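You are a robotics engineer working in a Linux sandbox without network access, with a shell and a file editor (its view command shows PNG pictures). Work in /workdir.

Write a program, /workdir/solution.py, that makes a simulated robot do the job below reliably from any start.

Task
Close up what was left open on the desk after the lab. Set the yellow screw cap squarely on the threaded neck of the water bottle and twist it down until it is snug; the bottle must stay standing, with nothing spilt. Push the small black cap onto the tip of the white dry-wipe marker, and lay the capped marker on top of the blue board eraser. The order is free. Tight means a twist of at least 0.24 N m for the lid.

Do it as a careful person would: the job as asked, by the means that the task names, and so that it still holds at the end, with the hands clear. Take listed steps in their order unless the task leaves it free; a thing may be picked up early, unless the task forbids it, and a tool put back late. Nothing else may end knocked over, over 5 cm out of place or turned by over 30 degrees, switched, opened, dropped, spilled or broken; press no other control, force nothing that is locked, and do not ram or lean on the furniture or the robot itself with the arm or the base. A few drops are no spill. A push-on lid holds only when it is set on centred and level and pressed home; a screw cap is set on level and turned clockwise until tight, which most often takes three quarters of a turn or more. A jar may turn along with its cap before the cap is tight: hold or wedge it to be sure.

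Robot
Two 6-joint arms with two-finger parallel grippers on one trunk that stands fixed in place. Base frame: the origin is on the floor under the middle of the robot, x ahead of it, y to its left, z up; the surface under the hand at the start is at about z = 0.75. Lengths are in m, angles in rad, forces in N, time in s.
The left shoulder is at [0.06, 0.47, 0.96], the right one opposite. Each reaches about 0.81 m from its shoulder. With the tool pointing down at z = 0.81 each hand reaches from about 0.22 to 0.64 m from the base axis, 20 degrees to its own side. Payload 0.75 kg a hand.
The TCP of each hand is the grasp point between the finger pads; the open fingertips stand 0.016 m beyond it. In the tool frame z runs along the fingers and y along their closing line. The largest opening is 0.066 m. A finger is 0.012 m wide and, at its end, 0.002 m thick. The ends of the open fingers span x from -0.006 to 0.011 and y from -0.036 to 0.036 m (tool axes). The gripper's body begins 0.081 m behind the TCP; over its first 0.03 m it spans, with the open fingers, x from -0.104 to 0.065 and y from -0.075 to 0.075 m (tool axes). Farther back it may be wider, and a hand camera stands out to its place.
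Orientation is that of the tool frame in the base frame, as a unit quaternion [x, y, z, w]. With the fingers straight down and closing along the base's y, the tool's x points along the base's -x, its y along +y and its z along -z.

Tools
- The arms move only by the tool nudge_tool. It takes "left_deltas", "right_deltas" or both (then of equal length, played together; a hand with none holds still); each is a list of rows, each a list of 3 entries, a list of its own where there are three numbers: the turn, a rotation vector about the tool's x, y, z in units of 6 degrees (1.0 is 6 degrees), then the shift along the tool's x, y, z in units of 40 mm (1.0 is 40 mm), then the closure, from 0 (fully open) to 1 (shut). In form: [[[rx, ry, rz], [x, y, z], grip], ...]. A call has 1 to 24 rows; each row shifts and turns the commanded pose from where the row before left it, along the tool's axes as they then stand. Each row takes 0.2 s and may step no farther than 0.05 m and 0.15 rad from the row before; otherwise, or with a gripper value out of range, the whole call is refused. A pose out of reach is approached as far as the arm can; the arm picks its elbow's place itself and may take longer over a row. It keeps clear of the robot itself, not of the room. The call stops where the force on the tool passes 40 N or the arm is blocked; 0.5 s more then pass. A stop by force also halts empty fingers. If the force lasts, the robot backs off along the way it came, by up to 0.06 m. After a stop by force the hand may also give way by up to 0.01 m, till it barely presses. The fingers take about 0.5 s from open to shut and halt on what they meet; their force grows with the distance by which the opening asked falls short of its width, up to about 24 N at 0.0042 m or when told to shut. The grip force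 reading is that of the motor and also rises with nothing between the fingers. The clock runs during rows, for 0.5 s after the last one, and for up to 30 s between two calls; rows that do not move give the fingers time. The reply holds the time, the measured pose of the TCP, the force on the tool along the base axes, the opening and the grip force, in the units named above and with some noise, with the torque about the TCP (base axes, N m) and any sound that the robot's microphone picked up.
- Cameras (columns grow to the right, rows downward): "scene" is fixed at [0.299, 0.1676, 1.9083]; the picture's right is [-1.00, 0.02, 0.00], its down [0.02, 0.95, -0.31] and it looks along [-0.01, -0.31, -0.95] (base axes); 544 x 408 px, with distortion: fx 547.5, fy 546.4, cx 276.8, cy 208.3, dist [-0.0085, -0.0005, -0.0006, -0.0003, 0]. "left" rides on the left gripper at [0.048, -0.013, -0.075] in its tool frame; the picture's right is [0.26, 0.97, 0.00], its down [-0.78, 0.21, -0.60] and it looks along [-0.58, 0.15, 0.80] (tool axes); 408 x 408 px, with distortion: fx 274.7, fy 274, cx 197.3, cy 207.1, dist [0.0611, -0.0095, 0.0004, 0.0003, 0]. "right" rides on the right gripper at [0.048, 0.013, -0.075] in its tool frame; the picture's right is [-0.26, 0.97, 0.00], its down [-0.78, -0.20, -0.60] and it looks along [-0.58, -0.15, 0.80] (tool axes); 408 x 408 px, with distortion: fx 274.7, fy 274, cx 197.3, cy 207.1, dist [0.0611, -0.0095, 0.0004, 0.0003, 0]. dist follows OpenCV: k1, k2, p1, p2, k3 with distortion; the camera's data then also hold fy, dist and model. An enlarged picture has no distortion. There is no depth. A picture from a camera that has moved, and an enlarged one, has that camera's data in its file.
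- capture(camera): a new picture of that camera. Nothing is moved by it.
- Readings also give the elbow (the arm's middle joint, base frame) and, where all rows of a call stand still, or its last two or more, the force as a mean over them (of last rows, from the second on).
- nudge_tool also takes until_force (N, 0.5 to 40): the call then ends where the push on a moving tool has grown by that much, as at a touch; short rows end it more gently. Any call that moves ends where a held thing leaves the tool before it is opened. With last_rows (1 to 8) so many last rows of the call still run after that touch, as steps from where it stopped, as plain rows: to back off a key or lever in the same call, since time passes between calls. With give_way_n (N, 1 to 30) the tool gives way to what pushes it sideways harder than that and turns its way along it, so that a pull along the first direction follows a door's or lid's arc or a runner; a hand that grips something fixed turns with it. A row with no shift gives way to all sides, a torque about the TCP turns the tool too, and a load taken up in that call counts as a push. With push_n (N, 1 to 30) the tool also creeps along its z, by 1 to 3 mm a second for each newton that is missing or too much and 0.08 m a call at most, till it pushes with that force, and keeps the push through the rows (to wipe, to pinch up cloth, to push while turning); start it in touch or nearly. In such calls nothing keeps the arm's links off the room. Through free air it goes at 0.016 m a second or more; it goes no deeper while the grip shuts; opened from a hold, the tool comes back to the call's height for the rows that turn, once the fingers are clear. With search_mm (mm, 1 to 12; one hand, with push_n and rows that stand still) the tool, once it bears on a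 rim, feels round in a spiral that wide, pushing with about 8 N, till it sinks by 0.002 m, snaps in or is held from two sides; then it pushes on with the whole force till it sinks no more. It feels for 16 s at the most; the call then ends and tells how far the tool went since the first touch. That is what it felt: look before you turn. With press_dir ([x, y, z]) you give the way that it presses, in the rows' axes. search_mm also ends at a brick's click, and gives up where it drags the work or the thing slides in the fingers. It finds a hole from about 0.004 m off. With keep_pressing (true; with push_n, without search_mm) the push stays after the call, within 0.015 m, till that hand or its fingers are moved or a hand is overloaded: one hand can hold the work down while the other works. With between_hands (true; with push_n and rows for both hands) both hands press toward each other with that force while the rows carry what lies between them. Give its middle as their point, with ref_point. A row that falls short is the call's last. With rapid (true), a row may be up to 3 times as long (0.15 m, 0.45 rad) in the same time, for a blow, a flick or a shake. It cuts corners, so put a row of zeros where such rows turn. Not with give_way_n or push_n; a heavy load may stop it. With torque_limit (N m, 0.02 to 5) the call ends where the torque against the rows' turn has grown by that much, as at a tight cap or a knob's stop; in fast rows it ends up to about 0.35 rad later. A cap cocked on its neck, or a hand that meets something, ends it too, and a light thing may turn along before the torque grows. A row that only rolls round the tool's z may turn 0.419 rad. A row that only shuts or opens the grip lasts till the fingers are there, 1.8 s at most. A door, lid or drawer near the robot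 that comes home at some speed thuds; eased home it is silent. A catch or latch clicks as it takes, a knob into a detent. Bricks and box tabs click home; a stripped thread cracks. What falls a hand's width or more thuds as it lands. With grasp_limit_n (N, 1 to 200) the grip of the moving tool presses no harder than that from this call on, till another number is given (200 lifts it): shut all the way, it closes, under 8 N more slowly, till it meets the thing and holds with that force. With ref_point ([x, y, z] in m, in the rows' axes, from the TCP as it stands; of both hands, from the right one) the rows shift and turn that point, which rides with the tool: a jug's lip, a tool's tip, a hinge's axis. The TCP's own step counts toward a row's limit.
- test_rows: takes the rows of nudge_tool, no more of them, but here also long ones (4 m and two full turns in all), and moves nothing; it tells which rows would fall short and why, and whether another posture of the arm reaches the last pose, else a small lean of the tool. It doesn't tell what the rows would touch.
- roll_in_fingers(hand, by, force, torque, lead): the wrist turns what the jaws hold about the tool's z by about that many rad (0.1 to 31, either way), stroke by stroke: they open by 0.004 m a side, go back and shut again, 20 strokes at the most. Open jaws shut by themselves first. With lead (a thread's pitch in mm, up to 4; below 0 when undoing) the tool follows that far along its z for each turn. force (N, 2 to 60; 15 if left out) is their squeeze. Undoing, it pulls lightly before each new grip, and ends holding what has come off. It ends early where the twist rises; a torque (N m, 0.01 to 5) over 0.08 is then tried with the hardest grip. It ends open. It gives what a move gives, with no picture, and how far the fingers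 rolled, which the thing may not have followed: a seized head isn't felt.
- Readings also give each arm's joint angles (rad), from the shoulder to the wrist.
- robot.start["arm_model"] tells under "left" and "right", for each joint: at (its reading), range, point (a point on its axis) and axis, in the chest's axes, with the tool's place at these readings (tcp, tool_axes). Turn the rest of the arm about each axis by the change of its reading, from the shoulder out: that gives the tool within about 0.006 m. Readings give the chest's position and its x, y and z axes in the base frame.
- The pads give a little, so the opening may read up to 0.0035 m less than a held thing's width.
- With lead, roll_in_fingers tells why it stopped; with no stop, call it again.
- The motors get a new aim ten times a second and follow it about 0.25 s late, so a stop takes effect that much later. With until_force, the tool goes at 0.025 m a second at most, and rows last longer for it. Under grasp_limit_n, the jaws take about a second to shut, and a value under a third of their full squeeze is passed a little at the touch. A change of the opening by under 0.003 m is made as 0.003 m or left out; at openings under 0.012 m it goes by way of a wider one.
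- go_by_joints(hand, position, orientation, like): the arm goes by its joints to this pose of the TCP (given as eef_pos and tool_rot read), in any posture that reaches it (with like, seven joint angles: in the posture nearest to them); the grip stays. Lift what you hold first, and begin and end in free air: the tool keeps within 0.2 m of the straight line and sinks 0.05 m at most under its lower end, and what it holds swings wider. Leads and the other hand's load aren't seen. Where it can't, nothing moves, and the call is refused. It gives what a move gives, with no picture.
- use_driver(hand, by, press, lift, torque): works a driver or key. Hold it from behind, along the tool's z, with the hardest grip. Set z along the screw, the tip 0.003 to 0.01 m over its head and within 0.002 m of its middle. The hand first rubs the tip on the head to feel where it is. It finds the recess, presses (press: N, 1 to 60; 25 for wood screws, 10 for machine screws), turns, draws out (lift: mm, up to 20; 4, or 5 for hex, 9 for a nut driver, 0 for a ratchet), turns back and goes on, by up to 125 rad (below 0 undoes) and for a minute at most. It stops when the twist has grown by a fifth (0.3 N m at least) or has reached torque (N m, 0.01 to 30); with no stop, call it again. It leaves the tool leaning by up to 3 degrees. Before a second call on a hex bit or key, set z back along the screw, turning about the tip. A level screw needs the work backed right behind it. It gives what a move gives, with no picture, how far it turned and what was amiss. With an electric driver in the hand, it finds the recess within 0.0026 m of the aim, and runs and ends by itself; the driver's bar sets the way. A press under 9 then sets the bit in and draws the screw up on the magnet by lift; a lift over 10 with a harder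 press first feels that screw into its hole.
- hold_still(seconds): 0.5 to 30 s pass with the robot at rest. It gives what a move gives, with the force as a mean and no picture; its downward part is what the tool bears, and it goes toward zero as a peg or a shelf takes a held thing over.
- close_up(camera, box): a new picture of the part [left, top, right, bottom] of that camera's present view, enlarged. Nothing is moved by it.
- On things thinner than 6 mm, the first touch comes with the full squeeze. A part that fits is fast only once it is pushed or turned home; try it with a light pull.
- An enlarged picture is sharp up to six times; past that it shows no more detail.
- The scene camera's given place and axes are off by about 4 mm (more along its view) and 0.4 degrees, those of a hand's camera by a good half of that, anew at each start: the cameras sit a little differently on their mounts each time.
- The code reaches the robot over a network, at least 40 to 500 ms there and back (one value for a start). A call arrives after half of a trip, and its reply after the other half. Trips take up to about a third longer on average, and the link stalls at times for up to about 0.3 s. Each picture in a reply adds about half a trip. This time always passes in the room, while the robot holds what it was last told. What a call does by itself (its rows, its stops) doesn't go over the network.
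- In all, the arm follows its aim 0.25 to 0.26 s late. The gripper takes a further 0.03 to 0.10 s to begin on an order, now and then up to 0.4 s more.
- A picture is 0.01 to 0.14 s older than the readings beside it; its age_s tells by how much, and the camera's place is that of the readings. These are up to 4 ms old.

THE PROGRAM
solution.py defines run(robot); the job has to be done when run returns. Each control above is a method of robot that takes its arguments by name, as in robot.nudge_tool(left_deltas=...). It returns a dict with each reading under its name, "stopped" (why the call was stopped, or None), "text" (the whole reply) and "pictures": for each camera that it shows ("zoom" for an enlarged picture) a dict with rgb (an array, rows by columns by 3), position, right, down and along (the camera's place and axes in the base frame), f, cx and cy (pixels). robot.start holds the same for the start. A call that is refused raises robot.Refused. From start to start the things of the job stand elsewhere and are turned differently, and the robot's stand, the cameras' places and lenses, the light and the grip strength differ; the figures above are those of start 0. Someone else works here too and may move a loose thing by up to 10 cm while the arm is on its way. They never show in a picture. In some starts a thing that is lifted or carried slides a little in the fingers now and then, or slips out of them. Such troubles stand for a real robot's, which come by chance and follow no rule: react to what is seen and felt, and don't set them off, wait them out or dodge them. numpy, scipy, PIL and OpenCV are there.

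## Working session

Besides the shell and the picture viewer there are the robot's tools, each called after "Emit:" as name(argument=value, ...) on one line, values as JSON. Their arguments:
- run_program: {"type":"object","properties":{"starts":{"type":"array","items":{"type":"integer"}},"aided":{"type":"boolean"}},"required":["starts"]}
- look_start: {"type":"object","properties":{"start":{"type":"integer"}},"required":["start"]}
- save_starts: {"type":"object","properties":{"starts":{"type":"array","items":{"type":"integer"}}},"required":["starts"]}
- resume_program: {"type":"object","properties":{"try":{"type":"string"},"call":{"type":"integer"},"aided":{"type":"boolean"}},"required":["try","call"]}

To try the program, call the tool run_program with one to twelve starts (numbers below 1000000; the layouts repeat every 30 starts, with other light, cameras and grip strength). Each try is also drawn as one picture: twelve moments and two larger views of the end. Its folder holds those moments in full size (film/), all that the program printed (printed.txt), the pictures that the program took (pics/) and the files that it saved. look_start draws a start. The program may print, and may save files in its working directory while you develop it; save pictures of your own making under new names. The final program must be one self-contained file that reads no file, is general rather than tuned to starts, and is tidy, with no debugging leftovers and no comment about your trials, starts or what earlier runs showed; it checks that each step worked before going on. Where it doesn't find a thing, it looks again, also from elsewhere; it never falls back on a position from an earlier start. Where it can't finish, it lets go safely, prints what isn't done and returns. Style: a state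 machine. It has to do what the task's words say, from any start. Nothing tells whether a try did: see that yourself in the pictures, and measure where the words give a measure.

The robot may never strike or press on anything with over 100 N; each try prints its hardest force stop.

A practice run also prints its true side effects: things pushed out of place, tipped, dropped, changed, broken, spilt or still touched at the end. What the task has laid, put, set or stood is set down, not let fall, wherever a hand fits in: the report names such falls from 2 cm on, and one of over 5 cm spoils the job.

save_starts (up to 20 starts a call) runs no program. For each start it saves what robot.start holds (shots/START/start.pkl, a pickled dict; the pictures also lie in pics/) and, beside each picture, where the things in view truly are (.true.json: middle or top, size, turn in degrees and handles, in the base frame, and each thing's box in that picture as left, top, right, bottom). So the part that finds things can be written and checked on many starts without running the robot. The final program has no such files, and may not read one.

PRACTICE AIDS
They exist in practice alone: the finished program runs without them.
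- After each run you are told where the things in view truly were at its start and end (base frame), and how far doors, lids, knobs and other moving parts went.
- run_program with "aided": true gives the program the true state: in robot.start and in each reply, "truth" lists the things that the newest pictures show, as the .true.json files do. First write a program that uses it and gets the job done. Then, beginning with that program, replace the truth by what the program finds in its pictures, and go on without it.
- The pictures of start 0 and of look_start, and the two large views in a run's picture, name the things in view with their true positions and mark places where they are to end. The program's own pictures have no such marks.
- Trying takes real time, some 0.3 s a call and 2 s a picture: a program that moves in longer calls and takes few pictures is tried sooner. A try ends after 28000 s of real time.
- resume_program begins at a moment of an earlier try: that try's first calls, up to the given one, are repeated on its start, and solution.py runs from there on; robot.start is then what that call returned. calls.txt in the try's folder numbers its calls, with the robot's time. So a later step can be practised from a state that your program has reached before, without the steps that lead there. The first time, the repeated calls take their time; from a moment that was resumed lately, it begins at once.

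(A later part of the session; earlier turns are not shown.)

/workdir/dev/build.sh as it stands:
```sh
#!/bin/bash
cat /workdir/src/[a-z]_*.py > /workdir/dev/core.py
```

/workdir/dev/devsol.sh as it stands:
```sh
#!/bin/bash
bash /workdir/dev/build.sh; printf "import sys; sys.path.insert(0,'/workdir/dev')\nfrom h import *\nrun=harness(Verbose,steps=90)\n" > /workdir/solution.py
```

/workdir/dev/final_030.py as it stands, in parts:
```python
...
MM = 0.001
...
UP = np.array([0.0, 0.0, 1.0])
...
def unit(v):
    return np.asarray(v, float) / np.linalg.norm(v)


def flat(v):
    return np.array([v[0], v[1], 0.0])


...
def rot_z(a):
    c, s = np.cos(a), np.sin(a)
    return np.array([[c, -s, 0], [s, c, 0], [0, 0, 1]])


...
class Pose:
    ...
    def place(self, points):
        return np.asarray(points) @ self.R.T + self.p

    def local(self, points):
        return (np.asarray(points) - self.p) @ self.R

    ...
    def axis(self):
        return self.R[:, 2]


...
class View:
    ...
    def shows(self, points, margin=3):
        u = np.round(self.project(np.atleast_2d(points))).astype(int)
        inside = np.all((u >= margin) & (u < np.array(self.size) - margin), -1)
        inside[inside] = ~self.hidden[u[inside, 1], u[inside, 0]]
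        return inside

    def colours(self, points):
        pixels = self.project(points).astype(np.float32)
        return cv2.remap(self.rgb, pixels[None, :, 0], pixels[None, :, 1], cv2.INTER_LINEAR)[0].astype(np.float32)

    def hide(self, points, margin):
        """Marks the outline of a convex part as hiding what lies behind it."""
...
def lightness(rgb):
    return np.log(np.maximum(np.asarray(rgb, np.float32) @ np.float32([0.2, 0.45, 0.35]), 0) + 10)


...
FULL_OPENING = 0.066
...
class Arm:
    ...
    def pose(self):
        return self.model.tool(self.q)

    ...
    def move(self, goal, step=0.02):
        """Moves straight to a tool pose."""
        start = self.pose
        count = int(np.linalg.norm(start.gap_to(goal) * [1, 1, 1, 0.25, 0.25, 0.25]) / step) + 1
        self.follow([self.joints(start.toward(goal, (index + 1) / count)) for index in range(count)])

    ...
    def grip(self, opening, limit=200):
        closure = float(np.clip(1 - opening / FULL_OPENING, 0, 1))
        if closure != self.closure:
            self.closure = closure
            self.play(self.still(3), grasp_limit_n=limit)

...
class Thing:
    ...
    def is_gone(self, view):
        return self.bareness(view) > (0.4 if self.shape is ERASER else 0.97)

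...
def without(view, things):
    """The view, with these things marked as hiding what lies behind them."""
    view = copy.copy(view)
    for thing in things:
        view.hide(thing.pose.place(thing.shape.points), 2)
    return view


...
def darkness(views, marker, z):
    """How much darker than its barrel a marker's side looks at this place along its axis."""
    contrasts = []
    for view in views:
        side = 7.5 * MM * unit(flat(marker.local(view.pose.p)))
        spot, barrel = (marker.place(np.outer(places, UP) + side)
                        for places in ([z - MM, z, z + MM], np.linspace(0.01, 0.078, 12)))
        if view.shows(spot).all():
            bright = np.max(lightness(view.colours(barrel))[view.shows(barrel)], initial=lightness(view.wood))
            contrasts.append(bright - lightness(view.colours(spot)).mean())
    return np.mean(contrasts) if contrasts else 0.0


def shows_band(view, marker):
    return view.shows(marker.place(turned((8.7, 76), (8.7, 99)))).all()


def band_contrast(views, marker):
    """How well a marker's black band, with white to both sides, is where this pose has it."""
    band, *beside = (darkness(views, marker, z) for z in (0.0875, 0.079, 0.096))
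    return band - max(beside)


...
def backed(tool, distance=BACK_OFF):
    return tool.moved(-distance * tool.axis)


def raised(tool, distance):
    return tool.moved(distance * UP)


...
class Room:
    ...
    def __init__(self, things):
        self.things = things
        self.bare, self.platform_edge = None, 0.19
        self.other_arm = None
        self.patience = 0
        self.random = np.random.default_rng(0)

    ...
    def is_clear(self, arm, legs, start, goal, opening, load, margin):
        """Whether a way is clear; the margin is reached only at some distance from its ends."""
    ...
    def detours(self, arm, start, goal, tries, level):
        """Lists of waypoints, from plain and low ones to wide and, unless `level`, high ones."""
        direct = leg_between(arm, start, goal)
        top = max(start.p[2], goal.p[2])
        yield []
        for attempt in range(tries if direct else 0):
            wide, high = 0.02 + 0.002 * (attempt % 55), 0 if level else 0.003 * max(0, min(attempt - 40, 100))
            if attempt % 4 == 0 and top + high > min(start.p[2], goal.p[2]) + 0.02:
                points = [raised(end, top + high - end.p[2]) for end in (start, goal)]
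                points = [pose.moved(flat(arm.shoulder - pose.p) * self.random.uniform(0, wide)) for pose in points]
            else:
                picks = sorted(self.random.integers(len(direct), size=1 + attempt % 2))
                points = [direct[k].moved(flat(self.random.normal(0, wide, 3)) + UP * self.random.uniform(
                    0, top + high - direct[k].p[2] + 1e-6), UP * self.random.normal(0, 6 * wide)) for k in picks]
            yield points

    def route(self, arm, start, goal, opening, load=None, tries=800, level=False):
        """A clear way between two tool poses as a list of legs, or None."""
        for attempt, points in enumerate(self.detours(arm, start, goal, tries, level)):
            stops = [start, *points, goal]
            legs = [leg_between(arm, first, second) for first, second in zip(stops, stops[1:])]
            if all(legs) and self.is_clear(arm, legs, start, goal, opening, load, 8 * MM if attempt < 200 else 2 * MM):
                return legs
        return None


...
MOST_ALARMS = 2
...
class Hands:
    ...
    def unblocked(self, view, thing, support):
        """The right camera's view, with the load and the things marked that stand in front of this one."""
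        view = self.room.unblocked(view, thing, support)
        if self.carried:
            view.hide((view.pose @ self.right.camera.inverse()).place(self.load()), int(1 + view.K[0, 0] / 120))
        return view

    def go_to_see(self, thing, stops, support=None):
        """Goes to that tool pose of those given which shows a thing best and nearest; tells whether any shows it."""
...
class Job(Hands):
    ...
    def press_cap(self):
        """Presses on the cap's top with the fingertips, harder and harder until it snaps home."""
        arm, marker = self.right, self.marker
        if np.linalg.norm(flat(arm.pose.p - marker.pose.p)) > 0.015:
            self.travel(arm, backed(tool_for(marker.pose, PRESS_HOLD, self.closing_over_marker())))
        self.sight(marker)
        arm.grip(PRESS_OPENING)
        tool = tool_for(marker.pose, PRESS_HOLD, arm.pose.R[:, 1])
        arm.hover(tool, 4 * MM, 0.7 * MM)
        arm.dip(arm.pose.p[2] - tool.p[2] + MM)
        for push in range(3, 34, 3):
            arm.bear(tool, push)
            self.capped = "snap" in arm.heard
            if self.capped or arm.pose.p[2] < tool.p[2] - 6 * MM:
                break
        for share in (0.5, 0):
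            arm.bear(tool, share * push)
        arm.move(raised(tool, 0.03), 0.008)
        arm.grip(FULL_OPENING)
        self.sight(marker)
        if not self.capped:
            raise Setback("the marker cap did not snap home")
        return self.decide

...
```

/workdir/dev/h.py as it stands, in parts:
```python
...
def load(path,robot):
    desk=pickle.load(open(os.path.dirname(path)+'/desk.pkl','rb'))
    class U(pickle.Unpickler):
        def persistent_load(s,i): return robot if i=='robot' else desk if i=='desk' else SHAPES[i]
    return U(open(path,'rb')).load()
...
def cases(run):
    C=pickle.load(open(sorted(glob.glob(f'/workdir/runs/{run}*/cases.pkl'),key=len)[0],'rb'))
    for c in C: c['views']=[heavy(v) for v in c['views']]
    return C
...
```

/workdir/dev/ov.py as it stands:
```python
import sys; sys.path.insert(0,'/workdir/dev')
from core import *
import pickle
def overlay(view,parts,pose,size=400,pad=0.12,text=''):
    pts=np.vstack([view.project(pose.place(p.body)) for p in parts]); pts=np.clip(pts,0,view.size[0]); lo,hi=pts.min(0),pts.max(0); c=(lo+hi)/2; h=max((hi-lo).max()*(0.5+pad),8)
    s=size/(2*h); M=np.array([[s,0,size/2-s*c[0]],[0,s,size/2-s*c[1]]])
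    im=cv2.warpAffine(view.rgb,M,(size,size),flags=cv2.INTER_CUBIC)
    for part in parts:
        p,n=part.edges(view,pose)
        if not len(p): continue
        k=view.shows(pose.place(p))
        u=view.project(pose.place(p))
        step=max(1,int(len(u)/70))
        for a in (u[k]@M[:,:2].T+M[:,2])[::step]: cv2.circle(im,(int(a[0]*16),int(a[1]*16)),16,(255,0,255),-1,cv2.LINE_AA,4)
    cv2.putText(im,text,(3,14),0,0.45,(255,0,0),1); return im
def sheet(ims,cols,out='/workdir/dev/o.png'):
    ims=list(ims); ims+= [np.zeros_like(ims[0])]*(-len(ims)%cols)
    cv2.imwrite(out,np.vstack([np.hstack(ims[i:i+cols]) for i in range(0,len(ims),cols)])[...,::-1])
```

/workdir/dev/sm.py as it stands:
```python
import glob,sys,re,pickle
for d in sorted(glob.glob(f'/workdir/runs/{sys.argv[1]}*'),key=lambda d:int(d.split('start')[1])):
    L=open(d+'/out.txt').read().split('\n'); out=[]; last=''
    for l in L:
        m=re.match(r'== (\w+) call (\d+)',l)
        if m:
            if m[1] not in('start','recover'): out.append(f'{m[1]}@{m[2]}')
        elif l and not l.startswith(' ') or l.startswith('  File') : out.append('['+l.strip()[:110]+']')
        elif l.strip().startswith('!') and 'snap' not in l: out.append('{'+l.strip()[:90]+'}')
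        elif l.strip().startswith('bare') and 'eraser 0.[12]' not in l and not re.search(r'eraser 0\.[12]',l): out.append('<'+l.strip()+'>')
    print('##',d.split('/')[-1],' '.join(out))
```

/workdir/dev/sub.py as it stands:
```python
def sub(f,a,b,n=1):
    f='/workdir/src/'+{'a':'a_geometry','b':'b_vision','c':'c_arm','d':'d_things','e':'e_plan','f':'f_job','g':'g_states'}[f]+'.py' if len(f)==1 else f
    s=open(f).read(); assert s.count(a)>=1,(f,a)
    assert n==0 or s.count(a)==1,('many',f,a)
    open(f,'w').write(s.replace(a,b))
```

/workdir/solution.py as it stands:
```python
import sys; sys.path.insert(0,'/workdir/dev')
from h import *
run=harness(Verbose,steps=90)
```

```bash
cd /workdir/dev; python - <<'E'
from sub import sub
sub('g','''            arm.grip(FULL_OPENING)
            arm.move(backed(arm.pose, 0.06), 0.01)''','''            arm.grip(FULL_OPENING)
            arm.move(raised(arm.pose, 8 * MM), 0.004)
            arm.move(backed(arm.pose, 0.06), 0.01)''')
sub('f','''        for thing in things:
            if thing.alarms < MOST_ALARMS and thing.is_gone(view):
''','''        if self.carried:
            view.hide(self.right.pose.place(self.load()), 3)
        for thing in things:
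            if thing.alarms < MOST_ALARMS and thing.is_gone(without(view, set(things) - {thing})):
''')
sub('d','''        side = 7.5 * MM * unit(flat(marker.local(view.pose.p)))
        spot, barrel = (marker.place(np.outer(places, UP) + side)
                        for places in ([z - MM, z, z + MM], np.linspace(0.01, 0.078, 12)))
        if view.shows(spot).all():
            bright = np.max(lightness(view.colours(barrel))[view.shows(barrel)], initial=lightness(view.wood))
            contrasts.append(bright - lightness(view.colours(spot)).mean())
''','''        side = 8 * MM * unit(flat(marker.local(view.pose.p)))
        spot = marker.place([rot_z(a) @ side + (z + d) * UP for a in (-0.5, 0, 0.5) for d in (-MM, 0, MM)])
        barrel = marker.place(np.outer(np.linspace(0.01, 0.078, 12), UP) + side)
        if view.shows(spot).all():
            bright = np.max(lightness(view.colours(barrel))[view.shows(barrel)], initial=lightness(view.wood))
            contrasts.append(bright - np.median(lightness(view.colours(spot))))
''')
sub('e','''        self.patience = 0
''','''        self.patience, self.last_detour = 0, []
''')
sub('e','''        """Lists of waypoints, from plain and low ones to wide and, unless `level`, high ones."""''','''        """Lists of waypoints, from plain and low ones to wide and, unless `level`, high ones.

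        Level ways are narrow and hard to find, so the last one found is tried again, there and back.
        """''')
sub('e','''            if attempt % 4 == 0 and top''','''            if level and self.last_detour and attempt % 200 < 2:
                points = [raised(pose, top - pose.p[2]) for pose in self.last_detour[::-1 if attempt % 2 else 1]]
            elif attempt % 4 == 0 and top''')
sub('e','''            if all(legs) and self.is_clear(arm, legs, start, goal, opening, load, 8 * MM if attempt < 200 else 2 * MM):
                return legs
''','''            if all(legs) and self.is_clear(arm, legs, start, goal, opening, load, 8 * MM if attempt < 200 else 2 * MM):
                self.last_detour = points if level else self.last_detour
                return legs
''')
E
bash build.sh; cat > t_b.py <<'E'
from h import *
import importlib.util
spec=importlib.util.spec_from_file_location('old','/workdir/dev/final_030.py'); old=importlib.util.module_from_spec(spec); spec.loader.exec_module(old)
R={'old':[],'new':[]}; S={'old':[],'new':[]}
for d in sorted(glob.glob('/workdir/runs/031*')+glob.glob('/workdir/runs/029*')+glob.glob('/workdir/runs/026*')):
    for c in cases(d.split('/')[-1]):
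        if c['kind']=='fit_resting' and c['shape'] in('MARKER','CAPPED_MARKER') and abs(c['fit'].pose.axis[2])<.5 and shows_band(c['views'][0],c['fit'].pose):
            for k,m in(('old',old),('new',core)): R[k].append(m.band_contrast(c['views'],c['fit'].pose))
        if c['kind']=='survey' and c['found']['marker'] is not None:
            for k,m in(('old',old),('new',core)): S[k].append((c['found']['marker cap'] is None,m.darkness(c['views'],c['found']['marker'],.107),m.band_contrast(c['views'],c['found']['marker'])))
for k in R:
    print(k,len(R[k]),np.sort(R[k])[:14]); a=np.array(S[k]); print('  capped',np.sort(a[a[:,0]==1,1])[:6],'open',np.sort(a[a[:,0]==0,1])[-6:],'band',np.sort(a[:,2])[:8])
E
python t_b.py
```

```text
old 85 [0.04 0.12 0.29 0.44 0.69 0.83 0.84 0.85 0.86 0.88 0.9  0.91 0.97 0.98]
  capped [0.86 0.97 1.08 1.1  1.1  1.14] open [0.06 0.06 0.06 0.07 0.09 0.12] band [0.64 0.66 0.67 0.68 0.68 0.7  0.71 0.77]
new 85 [0.38 0.7  0.83 0.84 0.95 0.99 1.   1.   1.02 1.02 1.03 1.05 1.05 1.08]
  capped [1.1  1.1  1.17 1.24 1.27 1.27] open [0.16 0.17 0.17 0.18 0.2  0.21] band [1.02 1.07 1.07 1.08 1.1  1.1  1.11 1.15]
```

```bash
cd /workdir; bash dev/devsol.sh; python dev/lint.py
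```

```text
once: ['__matmul__']
never read: []
is_yellow {'wood'}
is_blue {'wood'}
```

Emit:
run_program(starts=[41,45,76,47,48,79,50,52,83,54], aided=true)

```text
start 41: the program ran to its end; ended at 765 s after 608 calls; force stops 0; side effects: none; picture: runs/032_start41/film.png
truly, at the start (base frame, m): dry-wipe marker middle [0.541, -0.073, 0.758], turned -45.0 degrees; board eraser middle [0.435, -0.174, 0.764], turned 59.0 degrees; water bottle middle [0.459, -0.31, 0.856], turned 25.0 degrees; microphone mute key middle [0.264, -0.539, 0.925], slid to -0.0 (shut 0.0, open 0.002); microphone head middle [0.264, -0.539, 0.87], turned to -0.0 degrees (shut 0.0, open 35.0); monitor screen middle [0.565, -0.657, 1.033], turned to -0.0 degrees (shut 0.0, open 15.0); kit leaflet middle [0.386, -0.442, 0.751], its own corners [[0.296, -0.453, 0.75], [0.366, -0.531, 0.751], [0.476, -0.432, 0.75], [0.406, -0.354, 0.75]], 100% lying open; lid middle [0.241, -0.311, 0.756], turned -45.0 degrees; desk microphone middle [0.264, -0.539, 0.8], turned -45.0 degrees; phone home key middle [0.504, -0.433, 0.761], slid to -0.0 (shut 0.0, open 0.002); microphone cord middle [0.398, -0.617, 0.781]; pen middle [0.534, -0.488, 0.765], turned -42.0 degrees; mobile phone middle [0.55, -0.479, 0.755], turned -45.0 degrees; white bottle cap middle [0.301, -0.654, 0.76], turned -45.0 degrees; marker cap middle [0.383, -0.128, 0.767], turned -45.0 degrees
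truly, at the end (base frame, m): dry-wipe marker middle [0.441, -0.165, 0.787], turned -31.0 degrees; board eraser middle [0.435, -0.174, 0.764], turned 59.0 degrees; water bottle middle [0.461, -0.31, 0.856], turned 22.0 degrees; lid middle [0.461, -0.31, 0.96], turned 78.0 degrees; microphone mute key middle [0.264, -0.539, 0.925], slid to -0.0 (shut 0.0, open 0.002); microphone head middle [0.264, -0.539, 0.87], turned to -0.0 degrees (shut 0.0, open 35.0); kit leaflet middle [0.386, -0.442, 0.751], its own corners [[0.296, -0.453, 0.75], [0.366, -0.531, 0.751], [0.476, -0.432, 0.75], [0.406, -0.354, 0.75]], 100% lying open; desk microphone middle [0.264, -0.539, 0.8], turned -45.0 degrees; phone home key middle [0.504, -0.433, 0.761], slid to -0.0 (shut 0.0, open 0.002); marker cap middle [0.468, -0.116, 0.787], turned 149.0 degrees; monitor screen middle [0.565, -0.657, 1.033], turned to -0.0 degrees (shut 0.0, open 15.0)
truly, parts that move: microphone mute key slides from 0 (shut) to 2 (open) mm: -0 at the start, -0 to -0 on the way, -0 at the end; microphone head turns from 0 (shut) to 35 (open) degrees: -0 at the start, -0 to -0 on the way, -0 at the end; monitor screen turns from 0 (shut) to 15 (open) degrees: -0 at the start, -0 to -0 on the way, -0 at the end; phone home key slides from 0 (shut) to 2 (open) mm: -0 at the start, -0 to -0 on the way, -0 at the end; top left desk drawer slides from 0 (shut) to 400 (open) mm: 0 at the start, 0 to 0 on the way, 0 at the end; blue car rear right wheel turns from 0 (shut) to 360 (open) degrees: 2.1 at the start, 2.1 to 2.1 on the way, 2.1 at the end; middle left desk drawer slides from 0 (shut) to 400 (open) mm: 0 at the start, 0 to 0 on the way, 0 at the end

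start 45: the program ran to its end; ended at 859 s after 601 calls; force stops 0; side effects: spare water tipped; spilled 216 ml or g; spare water was pushed out of place; something was spilt; picture: runs/032_start45/film.png
truly, at the start (base frame, m): dry-wipe marker middle [0.541, -0.073, 0.758], turned -45.0 degrees; board eraser middle [0.432, -0.214, 0.764], turned 18.0 degrees; water bottle middle [0.311, -0.337, 0.856], turned -135.0 degrees; microphone mute key middle [0.264, -0.539, 0.925], slid to -0.0 (shut 0.0, open 0.002); microphone head middle [0.264, -0.539, 0.87], turned to -0.0 degrees (shut 0.0, open 35.0); lid middle [0.241, -0.311, 0.756], turned -45.0 degrees; monitor screen middle [0.565, -0.657, 1.033], turned to -0.0 degrees (shut 0.0, open 15.0); kit leaflet middle [0.386, -0.442, 0.751], its own corners [[0.296, -0.453, 0.75], [0.366, -0.531, 0.751], [0.476, -0.432, 0.75], [0.406, -0.354, 0.75]], 100% lying open; desk microphone middle [0.264, -0.539, 0.8], turned -45.0 degrees
truly, at the end (base frame, m): dry-wipe marker middle [0.421, -0.217, 0.787], turned 107.0 degrees; board eraser middle [0.432, -0.214, 0.764], turned 18.0 degrees; water bottle middle [0.378, -0.128, 0.782], turned -41.0 degrees; microphone mute key middle [0.264, -0.539, 0.925], slid to -0.0 (shut 0.0, open 0.002); microphone head middle [0.264, -0.539, 0.87], turned to -0.0 degrees (shut 0.0, open 35.0); marker cap middle [0.369, -0.235, 0.789], turned 107.0 degrees; lid middle [0.241, -0.311, 0.756], turned -45.0 degrees; kit leaflet middle [0.386, -0.442, 0.751], its own corners [[0.296, -0.453, 0.75], [0.366, -0.531, 0.751], [0.476, -0.432, 0.75], [0.406, -0.354, 0.75]], 100% lying open; desk microphone middle [0.264, -0.539, 0.8], turned -45.0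 degrees; phone home key middle [0.504, -0.433, 0.761], slid to -0.0 (shut 0.0, open 0.002); monitor screen middle [0.565, -0.657, 1.033], turned to -0.0 degrees (shut 0.0, open 15.0)
truly, parts that move: microphone mute key slides from 0 (shut) to 2 (open) mm: -0 at the start, -0 to -0 on the way, -0 at the end; microphone head turns from 0 (shut) to 35 (open) degrees: -0 at the start, -0 to -0 on the way, -0 at the end; monitor screen turns from 0 (shut) to 15 (open) degrees: -0 at the start, -0 to -0 on the way, -0 at the end; phone home key slides from 0 (shut) to 2 (open) mm: -0 at the start, -0 to -0 on the way, -0 at the end; top left desk drawer slides from 0 (shut) to 400 (open) mm: 0 at the start, 0 to 0 on the way, 0 at the end; blue car rear right wheel turns from 0 (shut) to 360 (open) degrees: 2.1 at the start, 2.1 to 2.1 on the way, 2.1 at the end; middle left desk drawer slides from 0 (shut) to 400 (open) mm: 0 at the start, 0 to 0 on the way, 0 at the end

start 76: the program ran to its end; ended at 858 s after 503 calls; force stops 0; side effects: none; picture: runs/032_start76/film.png
truly, at the start (base frame, m): dry-wipe marker middle [0.541, -0.073, 0.758], turned -45.0 degrees; board eraser middle [0.314, -0.194, 0.764], turned 53.0 degrees; water bottle middle [0.452, -0.279, 0.856], turned 26.0 degrees; microphone mute key middle [0.264, -0.54, 0.925], slid to -0.0 (shut 0.0, open 0.002); microphone head middle [0.264, -0.54, 0.87], turned to -0.0 degrees (shut 0.0, open 35.0); lid middle [0.24, -0.311, 0.756], turned -45.0 degrees; monitor screen middle [0.565, -0.657, 1.033], turned to -0.0 degrees (shut 0.0, open 15.0); kit leaflet middle [0.386, -0.443, 0.751], its own corners [[0.296, -0.453, 0.75], [0.366, -0.531, 0.751], [0.476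, -0.432, 0.75], [0.406, -0.354, 0.75]], 100% lying open; desk microphone middle [0.264, -0.54, 0.8], turned -45.0 degrees; phone home key middle [0.503, -0.433, 0.761], slid to -0.0 (shut 0.0, open 0.002)
truly, at the end (base frame, m): dry-wipe marker middle [0.329, -0.188, 0.787], turned 126.0 degrees; board eraser middle [0.313, -0.193, 0.764], turned 53.0 degrees; water bottle middle [0.427, -0.132, 0.856], turned 27.0 degrees; microphone mute key middle [0.264, -0.54, 0.925], slid to -0.0 (shut 0.0, open 0.002); microphone head middle [0.264, -0.54, 0.87], turned to -0.0 degrees (shut 0.0, open 35.0); marker cap middle [0.363, -0.144, 0.786], turned -36.0 degrees; kit leaflet middle [0.386, -0.443, 0.751], its own corners [[0.296, -0.453, 0.75], [0.366, -0.531, 0.751], [0.476, -0.432, 0.75], [0.406, -0.354, 0.75]], 100% lying open; lid middle [0.377, -0.155, 0.766], turned 141.0 degrees; desk microphone middle [0.264, -0.54, 0.8], turned -45.0 degrees; phone home key middle [0.503, -0.433, 0.761], slid to -0.0 (shut 0.0, open 0.002); monitor screen middle [0.565, -0.657, 1.033], turned to -0.0 degrees (shut 0.0, open 15.0)
truly, parts that move: microphone mute key slides from 0 (shut) to 2 (open) mm: -0 at the start, -0 to -0 on the way, -0 at the end; microphone head turns from 0 (shut) to 35 (open) degrees: -0 at the start, -0 to -0 on the way, -0 at the end; monitor screen turns from 0 (shut) to 15 (open) degrees: -0 at the start, -0 to -0 on the way, -0 at the end; phone home key slides from 0 (shut) to 2 (open) mm: -0 at the start, -0 to -0 on the way, -0 at the end; top left desk drawer slides from 0 (shut) to 400 (open) mm: 0 at the start, 0 to 0 on the way, 0 at the end; blue car rear right wheel turns from 0 (shut) to 360 (open) degrees: 2.1 at the start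, 2.1 to 2.1 on the way, 2.1 at the end; middle left desk drawer slides from 0 (shut) to 400 (open) mm: 0 at the start, 0 to 0 on the way, 0 at the end

start 47: the program ran to its end; ended at 472 s after 480 calls; force stops 0; side effects: none; picture: runs/032_start47/film.png
truly, at the start (base frame, m): dry-wipe marker middle [0.541, -0.073, 0.758], turned -45.0 degrees; board eraser middle [0.263, -0.173, 0.764], turned 141.0 degrees; water bottle middle [0.298, -0.385, 0.856], turned -3.0 degrees; microphone mute key middle [0.264, -0.54, 0.925], slid to -0.0 (shut 0.0, open 0.002); microphone head middle [0.264, -0.54, 0.87], turned to -0.0 degrees (shut 0.0, open 35.0); lid middle [0.24, -0.311, 0.756], turned -45.0 degrees; kit leaflet middle [0.386, -0.443, 0.751], its own corners [[0.296, -0.453, 0.75], [0.366, -0.531, 0.751], [0.476, -0.432, 0.75], [0.406, -0.354, 0.75]], 100% lying open; desk microphone middle [0.264, -0.54, 0.8], turned -45.0 degrees; monitor screen middle [0.565, -0.657, 1.033], turned to -0.0 degrees (shut 0.0, open 15.0); marker cap middle [0.383, -0.128, 0.767], turned -45.0 degrees
truly, at the end (base frame, m): dry-wipe marker middle [0.271, -0.178, 0.787], turned 51.0 degrees; board eraser middle [0.263, -0.172, 0.764], turned 141.0 degrees; water bottle middle [0.3, -0.385, 0.856], turned -6.0 degrees; lid middle [0.3, -0.385, 0.96], turned 76.0 degrees; microphone mute key middle [0.264, -0.54, 0.925], slid to -0.0 (shut 0.0, open 0.002); microphone head middle [0.264, -0.54, 0.87], turned to -0.0 degrees (shut 0.0, open 35.0); marker cap middle [0.314, -0.214, 0.787], turned -129.0 degrees; kit leaflet middle [0.386, -0.443, 0.751], its own corners [[0.296, -0.453, 0.75], [0.366, -0.531, 0.751], [0.476, -0.432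, 0.75], [0.406, -0.354, 0.75]], 100% lying open; desk microphone middle [0.264, -0.54, 0.8], turned -45.0 degrees; phone home key middle [0.503, -0.433, 0.761], slid to -0.0 (shut 0.0, open 0.002)
truly, parts that move: microphone mute key slides from 0 (shut) to 2 (open) mm: -0 at the start, -0 to -0 on the way, -0 at the end; microphone head turns from 0 (shut) to 35 (open) degrees: -0 at the start, -0 to -0 on the way, -0 at the end; monitor screen turns from 0 (shut) to 15 (open) degrees: -0 at the start, -0 to -0 on the way, -0 at the end; phone home key slides from 0 (shut) to 2 (open) mm: -0 at the start, -0 to -0 on the way, -0 at the end; top left desk drawer slides from 0 (shut) to 400 (open) mm: 0 at the start, 0 to 0 on the way, 0 at the end; blue car rear right wheel turns from 0 (shut) to 360 (open) degrees: 2.1 at the start, 2.1 to 2.1 on the way, 2.1 at the end; middle left desk drawer slides from 0 (shut) to 400 (open) mm: 0 at the start, 0 to 0 on the way, 0 at the end; top right desk drawer slides from 0 (shut) to 400 (open) mm: 0 at the start, 0 to 0 on the way, 0 at the end

start 48: the program ran to its end; ended at 820 s after 641 calls; force stops 0; side effects: none; picture: runs/032_start48/film.png
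truly, at the start (base frame, m): dry-wipe marker middle [0.541, -0.073, 0.758], turned -45.0 degrees; board eraser middle [0.431, -0.192, 0.764], turned 39.0 degrees; water bottle middle [0.445, -0.3, 0.856], turned 82.0 degrees; microphone mute key middle [0.264, -0.54, 0.925], slid to -0.0 (shut 0.0, open 0.002); microphone head middle [0.264, -0.54, 0.87], turned to -0.0 degrees (shut 0.0, open 35.0); monitor screen middle [0.565, -0.657, 1.033], turned to -0.0 degrees (shut 0.0, open 15.0); desk microphone middle [0.264, -0.54, 0.8], turned -45.0 degrees; kit leaflet middle [0.386, -0.443, 0.751], its own corners [[0.296, -0.453, 0.75], [0.366, -0.531, 0.751], [0.476, -0.432, 0.75], [0.406, -0.354, 0.75]], 100% lying open; microphone cord middle [0.398, -0.617, 0.781]; phone home key middle [0.503, -0.433, 0.761], slid to -0.0 (shut 0.0, open 0.002); lid middle [0.24, -0.311, 0.756], turned -45.0 degrees; pen middle [0.534, -0.489, 0.765], turned -42.0 degrees; white bottle cap middle [0.301, -0.654, 0.76], turned -45.0 degrees; paper scrap middle [0.38, -0.663, 0.751], its own corners [[0.349, -0.644, 0.751], [0.374, -0.698, 0.751], [0.41, -0.681, 0.751], [0.385, -0.627, 0.75]], 100% lying open; mobile phone middle [0.55, -0.479, 0.755], turned -45.0 degrees
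truly, at the end (base frame, m): dry-wipe marker middle [0.422, -0.198, 0.787], turned -51.0 degrees; board eraser middle [0.431, -0.192, 0.764], turned 39.0 degrees; water bottle middle [0.443, -0.301, 0.856], turned 89.0 degrees; lid middle [0.443, -0.301, 0.96], turned 76.0 degrees; microphone mute key middle [0.264, -0.54, 0.925], slid to -0.0 (shut 0.0, open 0.002); microphone head middle [0.264, -0.54, 0.87], turned to -0.0 degrees (shut 0.0, open 35.0); marker cap middle [0.379, -0.233, 0.788], turned -51.0 degrees; kit leaflet middle [0.386, -0.443, 0.751], its own corners [[0.296, -0.453, 0.75], [0.366, -0.531, 0.751], [0.476, -0.432, 0.75], [0.406, -0.354, 0.75]], 100% lying open; desk microphone middle [0.264, -0.54, 0.8], turned -45.0 degrees; phone home key middle [0.503, -0.433, 0.761], slid to -0.0 (shut 0.0, open 0.002); monitor screen middle [0.565, -0.657, 1.033], turned to -0.0 degrees (shut 0.0, open 15.0)
truly, parts that move: microphone mute key slides from 0 (shut) to 2 (open) mm: -0 at the start, -0 to -0 on the way, -0 at the end; microphone head turns from 0 (shut) to 35 (open) degrees: -0 at the start, -0 to -0 on the way, -0 at the end; monitor screen turns from 0 (shut) to 15 (open) degrees: -0 at the start, -0 to -0 on the way, -0 at the end; phone home key slides from 0 (shut) to 2 (open) mm: -0 at the start, -0 to -0 on the way, -0 at the end; top left desk drawer slides from 0 (shut) to 400 (open) mm: 0 at the start, 0 to 0 on the way, 0 at the end; blue car rear right wheel turns from 0 (shut) to 360 (open) degrees: 2.1 at the start, 2.1 to 2.1 on the way, 2.1 at the end; middle left desk drawer slides from 0 (shut) to 400 (open) mm: 0 at the start, 0 to 0 on the way, 0 at the end

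start 79: the program ran to its end; ended at 470 s after 334 calls; force stops 0; side effects: none; picture: runs/032_start79/film.png
truly, at the start (base frame, m): dry-wipe marker middle [0.541, -0.073, 0.758], turned -45.0 degrees; board eraser middle [0.453, -0.204, 0.764], turned -8.0 degrees; water bottle middle [0.253, -0.223, 0.856], turned -24.0 degrees; microphone mute key middle [0.264, -0.54, 0.925], slid to -0.0 (shut 0.0, open 0.002); microphone head middle [0.264, -0.54, 0.87], turned to -0.0 degrees (shut 0.0, open 35.0); monitor screen middle [0.565, -0.657, 1.033], turned to -0.0 degrees (shut 0.0, open 15.0); desk microphone middle [0.264, -0.54, 0.8], turned -45.0 degrees; kit leaflet middle [0.386, -0.443, 0.751], its own corners [[0.296, -0.453, 0.75], [0.366, -0.531, 0.751], [0.476, -0.432, 0.75], [0.406, -0.354, 0.75]], 100% lying open; microphone cord middle [0.398, -0.617, 0.781]; lid middle [0.24, -0.311, 0.756], turned -45.0 degrees; phone home key middle [0.503, -0.433, 0.761], slid to -0.0 (shut 0.0, open 0.002); white bottle cap middle [0.301, -0.654, 0.76], turned -45.0 degrees; pen middle [0.534, -0.489, 0.765], turned -42.0 degrees; paper scrap middle [0.38, -0.663, 0.751], its own corners [[0.349, -0.644, 0.751], [0.374, -0.698, 0.751], [0.41, -0.681, 0.751], [0.385, -0.627, 0.75]], 100% lying open; blue toy car middle [0.172, -0.649, 0.762], turned -146.0 degrees; mobile phone middle [0.55, -0.479, 0.755], turned -45.0 degrees
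truly, at the end (base frame, m): dry-wipe marker middle [0.311, -0.289, 0.758], turned 27.0 degrees; board eraser middle [0.455, -0.158, 0.764], turned -16.0 degrees; water bottle middle [0.253, -0.223, 0.856], turned -24.0 degrees; microphone mute key middle [0.264, -0.54, 0.925], slid to -0.0 (shut 0.0, open 0.002); microphone head middle [0.264, -0.54, 0.87], turned to -0.0 degrees (shut 0.0, open 35.0); lid middle [0.24, -0.311, 0.756], turned -45.0 degrees; kit leaflet middle [0.386, -0.443, 0.751], its own corners [[0.296, -0.453, 0.75], [0.366, -0.531, 0.751], [0.476, -0.432, 0.75], [0.406, -0.354, 0.75]], 100% lying open; desk microphone middle [0.264, -0.54, 0.8], turned -45.0 degrees; phone home key middle [0.503, -0.433, 0.761], slid to -0.0 (shut 0.0, open 0.002)
truly, parts that move: microphone mute key slides from 0 (shut) to 2 (open) mm: -0 at the start, -0 to -0 on the way, -0 at the end; microphone head turns from 0 (shut) to 35 (open) degrees: -0 at the start, -0 to -0 on the way, -0 at the end; monitor screen turns from 0 (shut) to 15 (open) degrees: -0 at the start, -0 to -0 on the way, -0 at the end; phone home key slides from 0 (shut) to 2 (open) mm: -0 at the start, -0 to -0 on the way, -0 at the end; top left desk drawer slides from 0 (shut) to 400 (open) mm: 0 at the start, 0 to 0 on the way, 0 at the end; middle left desk drawer slides from 0 (shut) to 400 (open) mm: 0 at the start, 0 to 0 on the way, 0 at the end

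start 50: the program ran to its end; ended at 612 s after 647 calls; force stops 0; side effects: none; picture: runs/032_start50/film.png
truly, at the start (base frame, m): dry-wipe marker middle [0.541, -0.073, 0.758], turned -45.0 degrees; board eraser middle [0.419, -0.177, 0.764], turned 48.0 degrees; water bottle middle [0.464, -0.267, 0.856], turned 76.0 degrees; microphone mute key middle [0.264, -0.54, 0.925], slid to -0.0 (shut 0.0, open 0.002); microphone head middle [0.264, -0.54, 0.87], turned to -0.0 degrees (shut 0.0, open 35.0); lid middle [0.24, -0.311, 0.756], turned -45.0 degrees; kit leaflet middle [0.386, -0.443, 0.751], its own corners [[0.296, -0.453, 0.75], [0.366, -0.531, 0.751], [0.476, -0.432, 0.75], [0.406, -0.354, 0.75]], 100% lying open; monitor screen middle [0.565, -0.657, 1.033], turned to -0.0 degrees (shut 0.0, open 15.0); phone home key middle [0.503, -0.433, 0.761], slid to -0.0 (shut 0.0, open 0.002); desk microphone middle [0.264, -0.54, 0.8], turned -45.0 degrees; pen middle [0.534, -0.489, 0.765], turned -42.0 degrees; marker cap middle [0.383, -0.128, 0.767], turned -45.0 degrees; microphone cord middle [0.398, -0.617, 0.781]; mobile phone middle [0.55, -0.479, 0.755], turned -45.0 degrees; white bottle cap middle [0.301, -0.654, 0.76], turned -45.0 degrees; white bead middle [0.622, -0.43, 0.753], turned 115.0 degrees
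truly, at the end (base frame, m): dry-wipe marker middle [0.411, -0.183, 0.787], turned 138.0 degrees; board eraser middle [0.419, -0.177, 0.764], turned 48.0 degrees; water bottle middle [0.464, -0.269, 0.856], turned 79.0 degrees; lid middle [0.464, -0.269, 0.96], turned 79.0 degrees; microphone mute key middle [0.264, -0.54, 0.925], slid to -0.0 (shut 0.0, open 0.002); microphone head middle [0.264, -0.54, 0.87], turned to -0.0 degrees (shut 0.0, open 35.0); marker cap middle [0.373, -0.223, 0.787], turned 138.0 degrees; kit leaflet middle [0.386, -0.443, 0.751], its own corners [[0.296, -0.453, 0.75], [0.366, -0.531, 0.751], [0.476, -0.432, 0.75], [0.406, -0.354, 0.75]], 100% lying open; desk microphone middle [0.264, -0.54, 0.8], turned -45.0 degrees; phone home key middle [0.505, -0.434, 0.761], slid to -0.0 (shut 0.0, open 0.002)
truly, parts that move: microphone mute key slides from 0 (shut) to 2 (open) mm: -0 at the start, -0 to -0 on the way, -0 at the end; microphone head turns from 0 (shut) to 35 (open) degrees: -0 at the start, -0 to -0 on the way, -0 at the end; monitor screen turns from 0 (shut) to 15 (open) degrees: -0 at the start, -0 to -0 on the way, -0 at the end; phone home key slides from 0 (shut) to 2 (open) mm: -0 at the start, -0 to -0 on the way, -0 at the end; top left desk drawer slides from 0 (shut) to 400 (open) mm: 0 at the start, 0 to 0 on the way, 0 at the end; blue car rear right wheel turns from 0 (shut) to 360 (open) degrees: 2.1 at the start, 2.1 to 2.1 on the way, 2.1 at the end; middle left desk drawer slides from 0 (shut) to 400 (open) mm: 0 at the start, 0 to 0 on the way, 0 at the end

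start 52: the program ran to its end; ended at 572 s after 546 calls; force stops 0; side effects: none; picture: runs/032_start52/film.png
truly, at the start (base frame, m): dry-wipe marker middle [0.541, -0.073, 0.758], turned -45.0 degrees; board eraser middle [0.393, -0.235, 0.764], turned -61.0 degrees; water bottle middle [0.303, -0.348, 0.856], turned -56.0 degrees; microphone mute key middle [0.264, -0.539, 0.925], slid to -0.0 (shut 0.0, open 0.002); microphone head middle [0.264, -0.539, 0.87], turned to -0.0 degrees (shut 0.0, open 35.0); lid middle [0.241, -0.311, 0.756], turned -45.0 degrees; marker cap middle [0.383, -0.128, 0.767], turned -45.0 degrees; kit leaflet middle [0.386, -0.442, 0.751], its own corners [[0.296, -0.453, 0.75], [0.366, -0.531, 0.751], [0.476, -0.432, 0.75], [0.406, -0.354, 0.75]], 100% lying open
truly, at the end (base frame, m): dry-wipe marker middle [0.389, -0.225, 0.787], turned 29.0 degrees; board eraser middle [0.393, -0.235, 0.764], turned -61.0 degrees; water bottle middle [0.304, -0.346, 0.856], turned -59.0 degrees; lid middle [0.304, -0.346, 0.96], turned 79.0 degrees; microphone mute key middle [0.264, -0.539, 0.925], slid to -0.0 (shut 0.0, open 0.002); microphone head middle [0.264, -0.539, 0.87], turned to -0.0 degrees (shut 0.0, open 35.0); marker cap middle [0.362, -0.177, 0.788], turned -151.0 degrees; kit leaflet middle [0.386, -0.442, 0.751], its own corners [[0.296, -0.453, 0.75], [0.366, -0.531, 0.751], [0.476, -0.432, 0.75], [0.406, -0.354, 0.75]], 100% lying open; desk microphone middle [0.264, -0.539, 0.8], turned -45.0 degrees; phone home key middle [0.504, -0.433, 0.761], slid to -0.0 (shut 0.0, open 0.002)
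truly, parts that move: microphone mute key slides from 0 (shut) to 2 (open) mm: -0 at the start, -0 to -0 on the way, -0 at the end; microphone head turns from 0 (shut) to 35 (open) degrees: -0 at the start, -0 to -0 on the way, -0 at the end; monitor screen turns from 0 (shut) to 15 (open) degrees: -0 at the start, -0 to -0 on the way, -0 at the end; phone home key slides from 0 (shut) to 2 (open) mm: -0 at the start, -0 to -0 on the way, -0 at the end; top left desk drawer slides from 0 (shut) to 400 (open) mm: 0 at the start, 0 to 0 on the way, 0 at the end; blue car rear right wheel turns from 0 (shut) to 360 (open) degrees: 2.1 at the start, 2.1 to 2.1 on the way, 2.1 at the end; middle left desk drawer slides from 0 (shut) to 400 (open) mm: 0 at the start, 0 to 0 on the way, 0 at the end

start 83: the program ran to its end; ended at 706 s after 489 calls; force stops 0; side effects: none; picture: runs/032_start83/film.png
truly, at the start (base frame, m): dry-wipe marker middle [0.541, -0.073, 0.758], turned -45.0 degrees; board eraser middle [0.394, -0.213, 0.764], turned -119.0 degrees; water bottle middle [0.315, -0.329, 0.856], turned 133.0 degrees; microphone mute key middle [0.264, -0.54, 0.925], slid to -0.0 (shut 0.0, open 0.002); microphone head middle [0.264, -0.54, 0.87], turned to -0.0 degrees (shut 0.0, open 35.0); monitor screen middle [0.565, -0.657, 1.033], turned to -0.0 degrees (shut 0.0, open 15.0); desk microphone middle [0.264, -0.54, 0.8], turned -45.0 degrees; microphone cord middle [0.398, -0.617, 0.781]; kit leaflet middle [0.386, -0.443, 0.751], its own corners [[0.296, -0.453, 0.75], [0.366, -0.531, 0.751], [0.476, -0.432, 0.75], [0.406, -0.354, 0.75]], 100% lying open; white bottle cap middle [0.301, -0.654, 0.76], turned -45.0 degrees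; paper scrap middle [0.38, -0.663, 0.751], its own corners [[0.349, -0.644, 0.751], [0.374, -0.698, 0.751], [0.41, -0.681, 0.751], [0.385, -0.627, 0.75]], 100% lying open; phone home key middle [0.503, -0.433, 0.761], slid to -0.0 (shut 0.0, open 0.002); pen middle [0.534, -0.489, 0.765], turned -42.0 degrees; monitor power key middle [0.36, -0.827, 0.865], slid to -0.0 (shut 0.0, open 0.002); lid middle [0.24, -0.311, 0.756], turned -45.0 degrees; mobile phone middle [0.55, -0.479, 0.755], turned -45.0 degrees
truly, at the end (base frame, m): dry-wipe marker middle [0.441, -0.25, 0.787], turned 151.0 degrees; board eraser middle [0.443, -0.238, 0.764], turned -119.0 degrees; water bottle middle [0.316, -0.328, 0.856], turned 138.0 degrees; lid middle [0.316, -0.328, 0.96], turned 79.0 degrees; microphone mute key middle [0.264, -0.54, 0.925], slid to -0.0 (shut 0.0, open 0.002); microphone head middle [0.264, -0.54, 0.87], turned to -0.0 degrees (shut 0.0, open 35.0); marker cap middle [0.413, -0.298, 0.787], turned 151.0 degrees; kit leaflet middle [0.386, -0.443, 0.751], its own corners [[0.296, -0.453, 0.75], [0.366, -0.531, 0.751], [0.476, -0.432, 0.75], [0.406, -0.354, 0.75]], 100% lying open; desk microphone middle [0.264, -0.54, 0.8], turned -45.0 degrees; phone home key middle [0.503, -0.433, 0.761], slid to -0.0 (shut 0.0, open 0.002)
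truly, parts that move: microphone mute key slides from 0 (shut) to 2 (open) mm: -0 at the start, -0 to -0 on the way, -0 at the end; microphone head turns from 0 (shut) to 35 (open) degrees: -0 at the start, -0 to -0 on the way, -0 at the end; monitor screen turns from 0 (shut) to 15 (open) degrees: -0 at the start, -0 to -0 on the way, -0 at the end; phone home key slides from 0 (shut) to 2 (open) mm: -0 at the start, -0 to -0 on the way, -0 at the end; monitor power key slides from 0 (shut) to 2 (open) mm: -0 at the start, -0 to -0 on the way, -0 at the end; top left desk drawer slides from 0 (shut) to 400 (open) mm: 0 at the start, 0 to 0 on the way, 0 at the end; blue car rear right wheel turns from 0 (shut) to 360 (open) degrees: 2.1 at the start, 2.1 to 2.1 on the way, 2.1 at the end; middle left desk drawer slides from 0 (shut) to 400 (open) mm: 0 at the start, 0 to 0 on the way, 0 at the end

start 54: the program ran to its end; ended at 486 s after 429 calls; force stops 0; side effects: none; picture: runs/032_start54/film.png
truly, at the start (base frame, m): dry-wipe marker middle [0.541, -0.073, 0.758], turned -45.0 degrees; board eraser middle [0.265, -0.164, 0.764], turned -88.0 degrees; water bottle middle [0.454, -0.294, 0.856], turned -53.0 degrees; microphone mute key middle [0.264, -0.539, 0.925], slid to -0.0 (shut 0.0, open 0.002); microphone head middle [0.264, -0.539, 0.87], turned to -0.0 degrees (shut 0.0, open 35.0); lid middle [0.241, -0.311, 0.756], turned -45.0 degrees
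truly, at the end (base frame, m): dry-wipe marker middle [0.263, -0.153, 0.787], turned 2.0 degrees; board eraser middle [0.265, -0.164, 0.764], turned -88.0 degrees; water bottle middle [0.459, -0.29, 0.856], turned -46.0 degrees; lid middle [0.459, -0.29, 0.96], turned 62.0 degrees; microphone mute key middle [0.264, -0.539, 0.925], slid to -0.0 (shut 0.0, open 0.002); microphone head middle [0.264, -0.539, 0.87], turned to -0.0 degrees (shut 0.0, open 35.0); kit leaflet middle [0.386, -0.442, 0.751], its own corners [[0.296, -0.453, 0.75], [0.366, -0.531, 0.751], [0.476, -0.432, 0.75], [0.406, -0.354, 0.75]], 100% lying open; marker cap middle [0.263, -0.098, 0.787], turned 2.0 degrees; desk microphone middle [0.264, -0.539, 0.8], turned -45.0 degrees; phone home key middle [0.504, -0.433, 0.761], slid to -0.0 (shut 0.0, open 0.002); monitor screen middle [0.565, -0.657, 1.033], turned to -0.0 degrees (shut 0.0, open 15.0)
truly, parts that move: microphone mute key slides from 0 (shut) to 2 (open) mm: -0 at the start, -0 to -0 on the way, -0 at the end; microphone head turns from 0 (shut) to 35 (open) degrees: -0 at the start, -0 to -0 on the way, -0 at the end; monitor screen turns from 0 (shut) to 15 (open) degrees: -0 at the start, -0 to -0 on the way, -0 at the end; phone home key slides from 0 (shut) to 2 (open) mm: -0 at the start, -0 to -0 on the way, -0 at the end; top left desk drawer slides from 0 (shut) to 400 (open) mm: 0 at the start, 0 to 0 on the way, 0 at the end; blue car rear right wheel turns from 0 (shut) to 360 (open) degrees: 2.1 at the start, 2.1 to 2.1 on the way, 2.1 at the end; middle left desk drawer slides from 0 (shut) to 400 (open) mm: 0 at the start, 0 to 0 on the way, 0 at the end; top right desk drawer slides from 0 (shut) to 400 (open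) mm: 0 at the start, 0 to 0 on the way, 0 at the end
```

```bash
cd /workdir; python dev/sm.py 032
```

```text
## 032_start41 survey@6 lay_down@20 stand_up@59 set_cap_on@95 press_cap@139 lay_down@154 lay_on_eraser@195 shift_bottle@238 steady_bottle@340 set_lid_on@372 screw_lid@439 shift_bottle@486 survey@598 finish@607 end@608
## 032_start45 survey@6 lay_down@21 stand_up@56 set_cap_on@96 press_cap@141 lay_on_eraser@159 shift_bottle@188 [shift_bottle: the bottle slides in the fingers] {! 227 None ["right hand out of reach, approached as far as the arm can: row 1 (row 1: the } [recover: the right arm was stopped: out of reach] survey@227 shift_bottle@241 [shift_bottle: the bottle slides in the fingers] survey@287 shift_bottle@299 [shift_bottle: the bottle slides in the fingers] survey@350 shift_bottle@362 [shift_bottle: the bottle slides in the fingers] survey@400 shift_bottle@412 [shift_bottle: the bottle slides in the fingers] survey@459 shift_bottle@471 [shift_bottle: the bottle slides in the fingers] survey@542 [decide: the bottle was not found] survey@562 [decide: the bottle was not found] survey@581 [decide: the bottle was not found] finish@600 [Not done: the bottle's cap is not tight] [Not done: the bottle is not back in its place] end@601
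## 032_start47 survey@6 lay_down@20 stand_up@54 set_cap_on@89 press_cap@128 lay_on_eraser@153 shift_bottle@188 steady_bottle@270 set_lid_on@294 screw_lid@333 shift_bottle@381 survey@470 finish@479 end@480
## 032_start48 survey@6 lay_down@20 stand_up@60 set_cap_on@93 press_cap@181 lay_down@199 lay_on_eraser@241 shift_bottle@274 steady_bottle@398 set_lid_on@421 screw_lid@477 shift_bottle@525 survey@631 finish@640 end@641
## 032_start50 survey@8 lay_down@22 stand_up@60 set_cap_on@94 press_cap@132 lay_down@151 lay_on_eraser@186 shift_bottle@223 steady_bottle@377 set_lid_on@401 screw_lid@439 shift_bottle@484 survey@637 finish@646 end@647
## 032_start52 survey@6 lay_down@24 stand_up@62 set_cap_on@92 press_cap@143 lay_on_eraser@162 shift_bottle@198 steady_bottle@306 set_lid_on@329 screw_lid@389 shift_bottle@435 survey@536 finish@545 end@546
## 032_start54 survey@6 lay_down@20 stand_up@60 set_cap_on@89 press_cap@134 lay_on_eraser@150 shift_bottle@185 steady_bottle@252 set_lid_on@277 screw_lid@314 shift_bottle@358 survey@419 finish@428 end@429
## 032_start76 survey@6 shift_bottle@20 [shift_bottle: the bottle slides in the fingers] survey@67 lay_down@82 stand_up@122 set_cap_on@154 press_cap@195 lay_down@214 lay_on_eraser@249 shift_bottle@283 [shift_bottle: the bottle slides in the fingers] survey@338 shift_bottle@350 <bare 415 bottle 0.85 hand> steady_bottle@416 set_lid_on@443 {! 461 stopped in row 8 (right hand): the held thing left the tool; the commanded pose is n} [set_lid_on: the right arm was stopped: stopped in row 8 (right hand): the held thing left the tool; the comman] survey@471 [decide: there is no room to go on] survey@482 [decide: there is no room to go on] survey@492 [decide: there is no room to go on] finish@502 [Not done: the bottle's cap is not tight] [Not done: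 the bottle is not back in its place] end@503
## 032_start79 survey@4 lay_down@19 stand_up@59 set_cap_on@91 [set_cap_on: the marker cap did not go onto the marker] [recover: the marker cap has slipped out of the fingers] {! 269 None ['heard: thud']} survey@269 [decide: the marker cap was not found] survey@291 [decide: the marker cap was not found] survey@312 [decide: the marker cap was not found] finish@333 [Not done: the marker's cap is not pressed home] [Not done: the marker does not lie on the eraser] [Not done: the bottle's cap is not tight] end@334
## 032_start83 survey@8 lay_down@23 stand_up@58 set_cap_on@100 <bare 108 eraser 1.00 scene> [set_cap_on: the eraser has been moved] survey@108 set_cap_on@124 press_cap@161 lay_on_eraser@181 shift_bottle@221 steady_bottle@287 set_lid_on@320 screw_lid@367 shift_bottle@413 survey@479 finish@488 end@489
```

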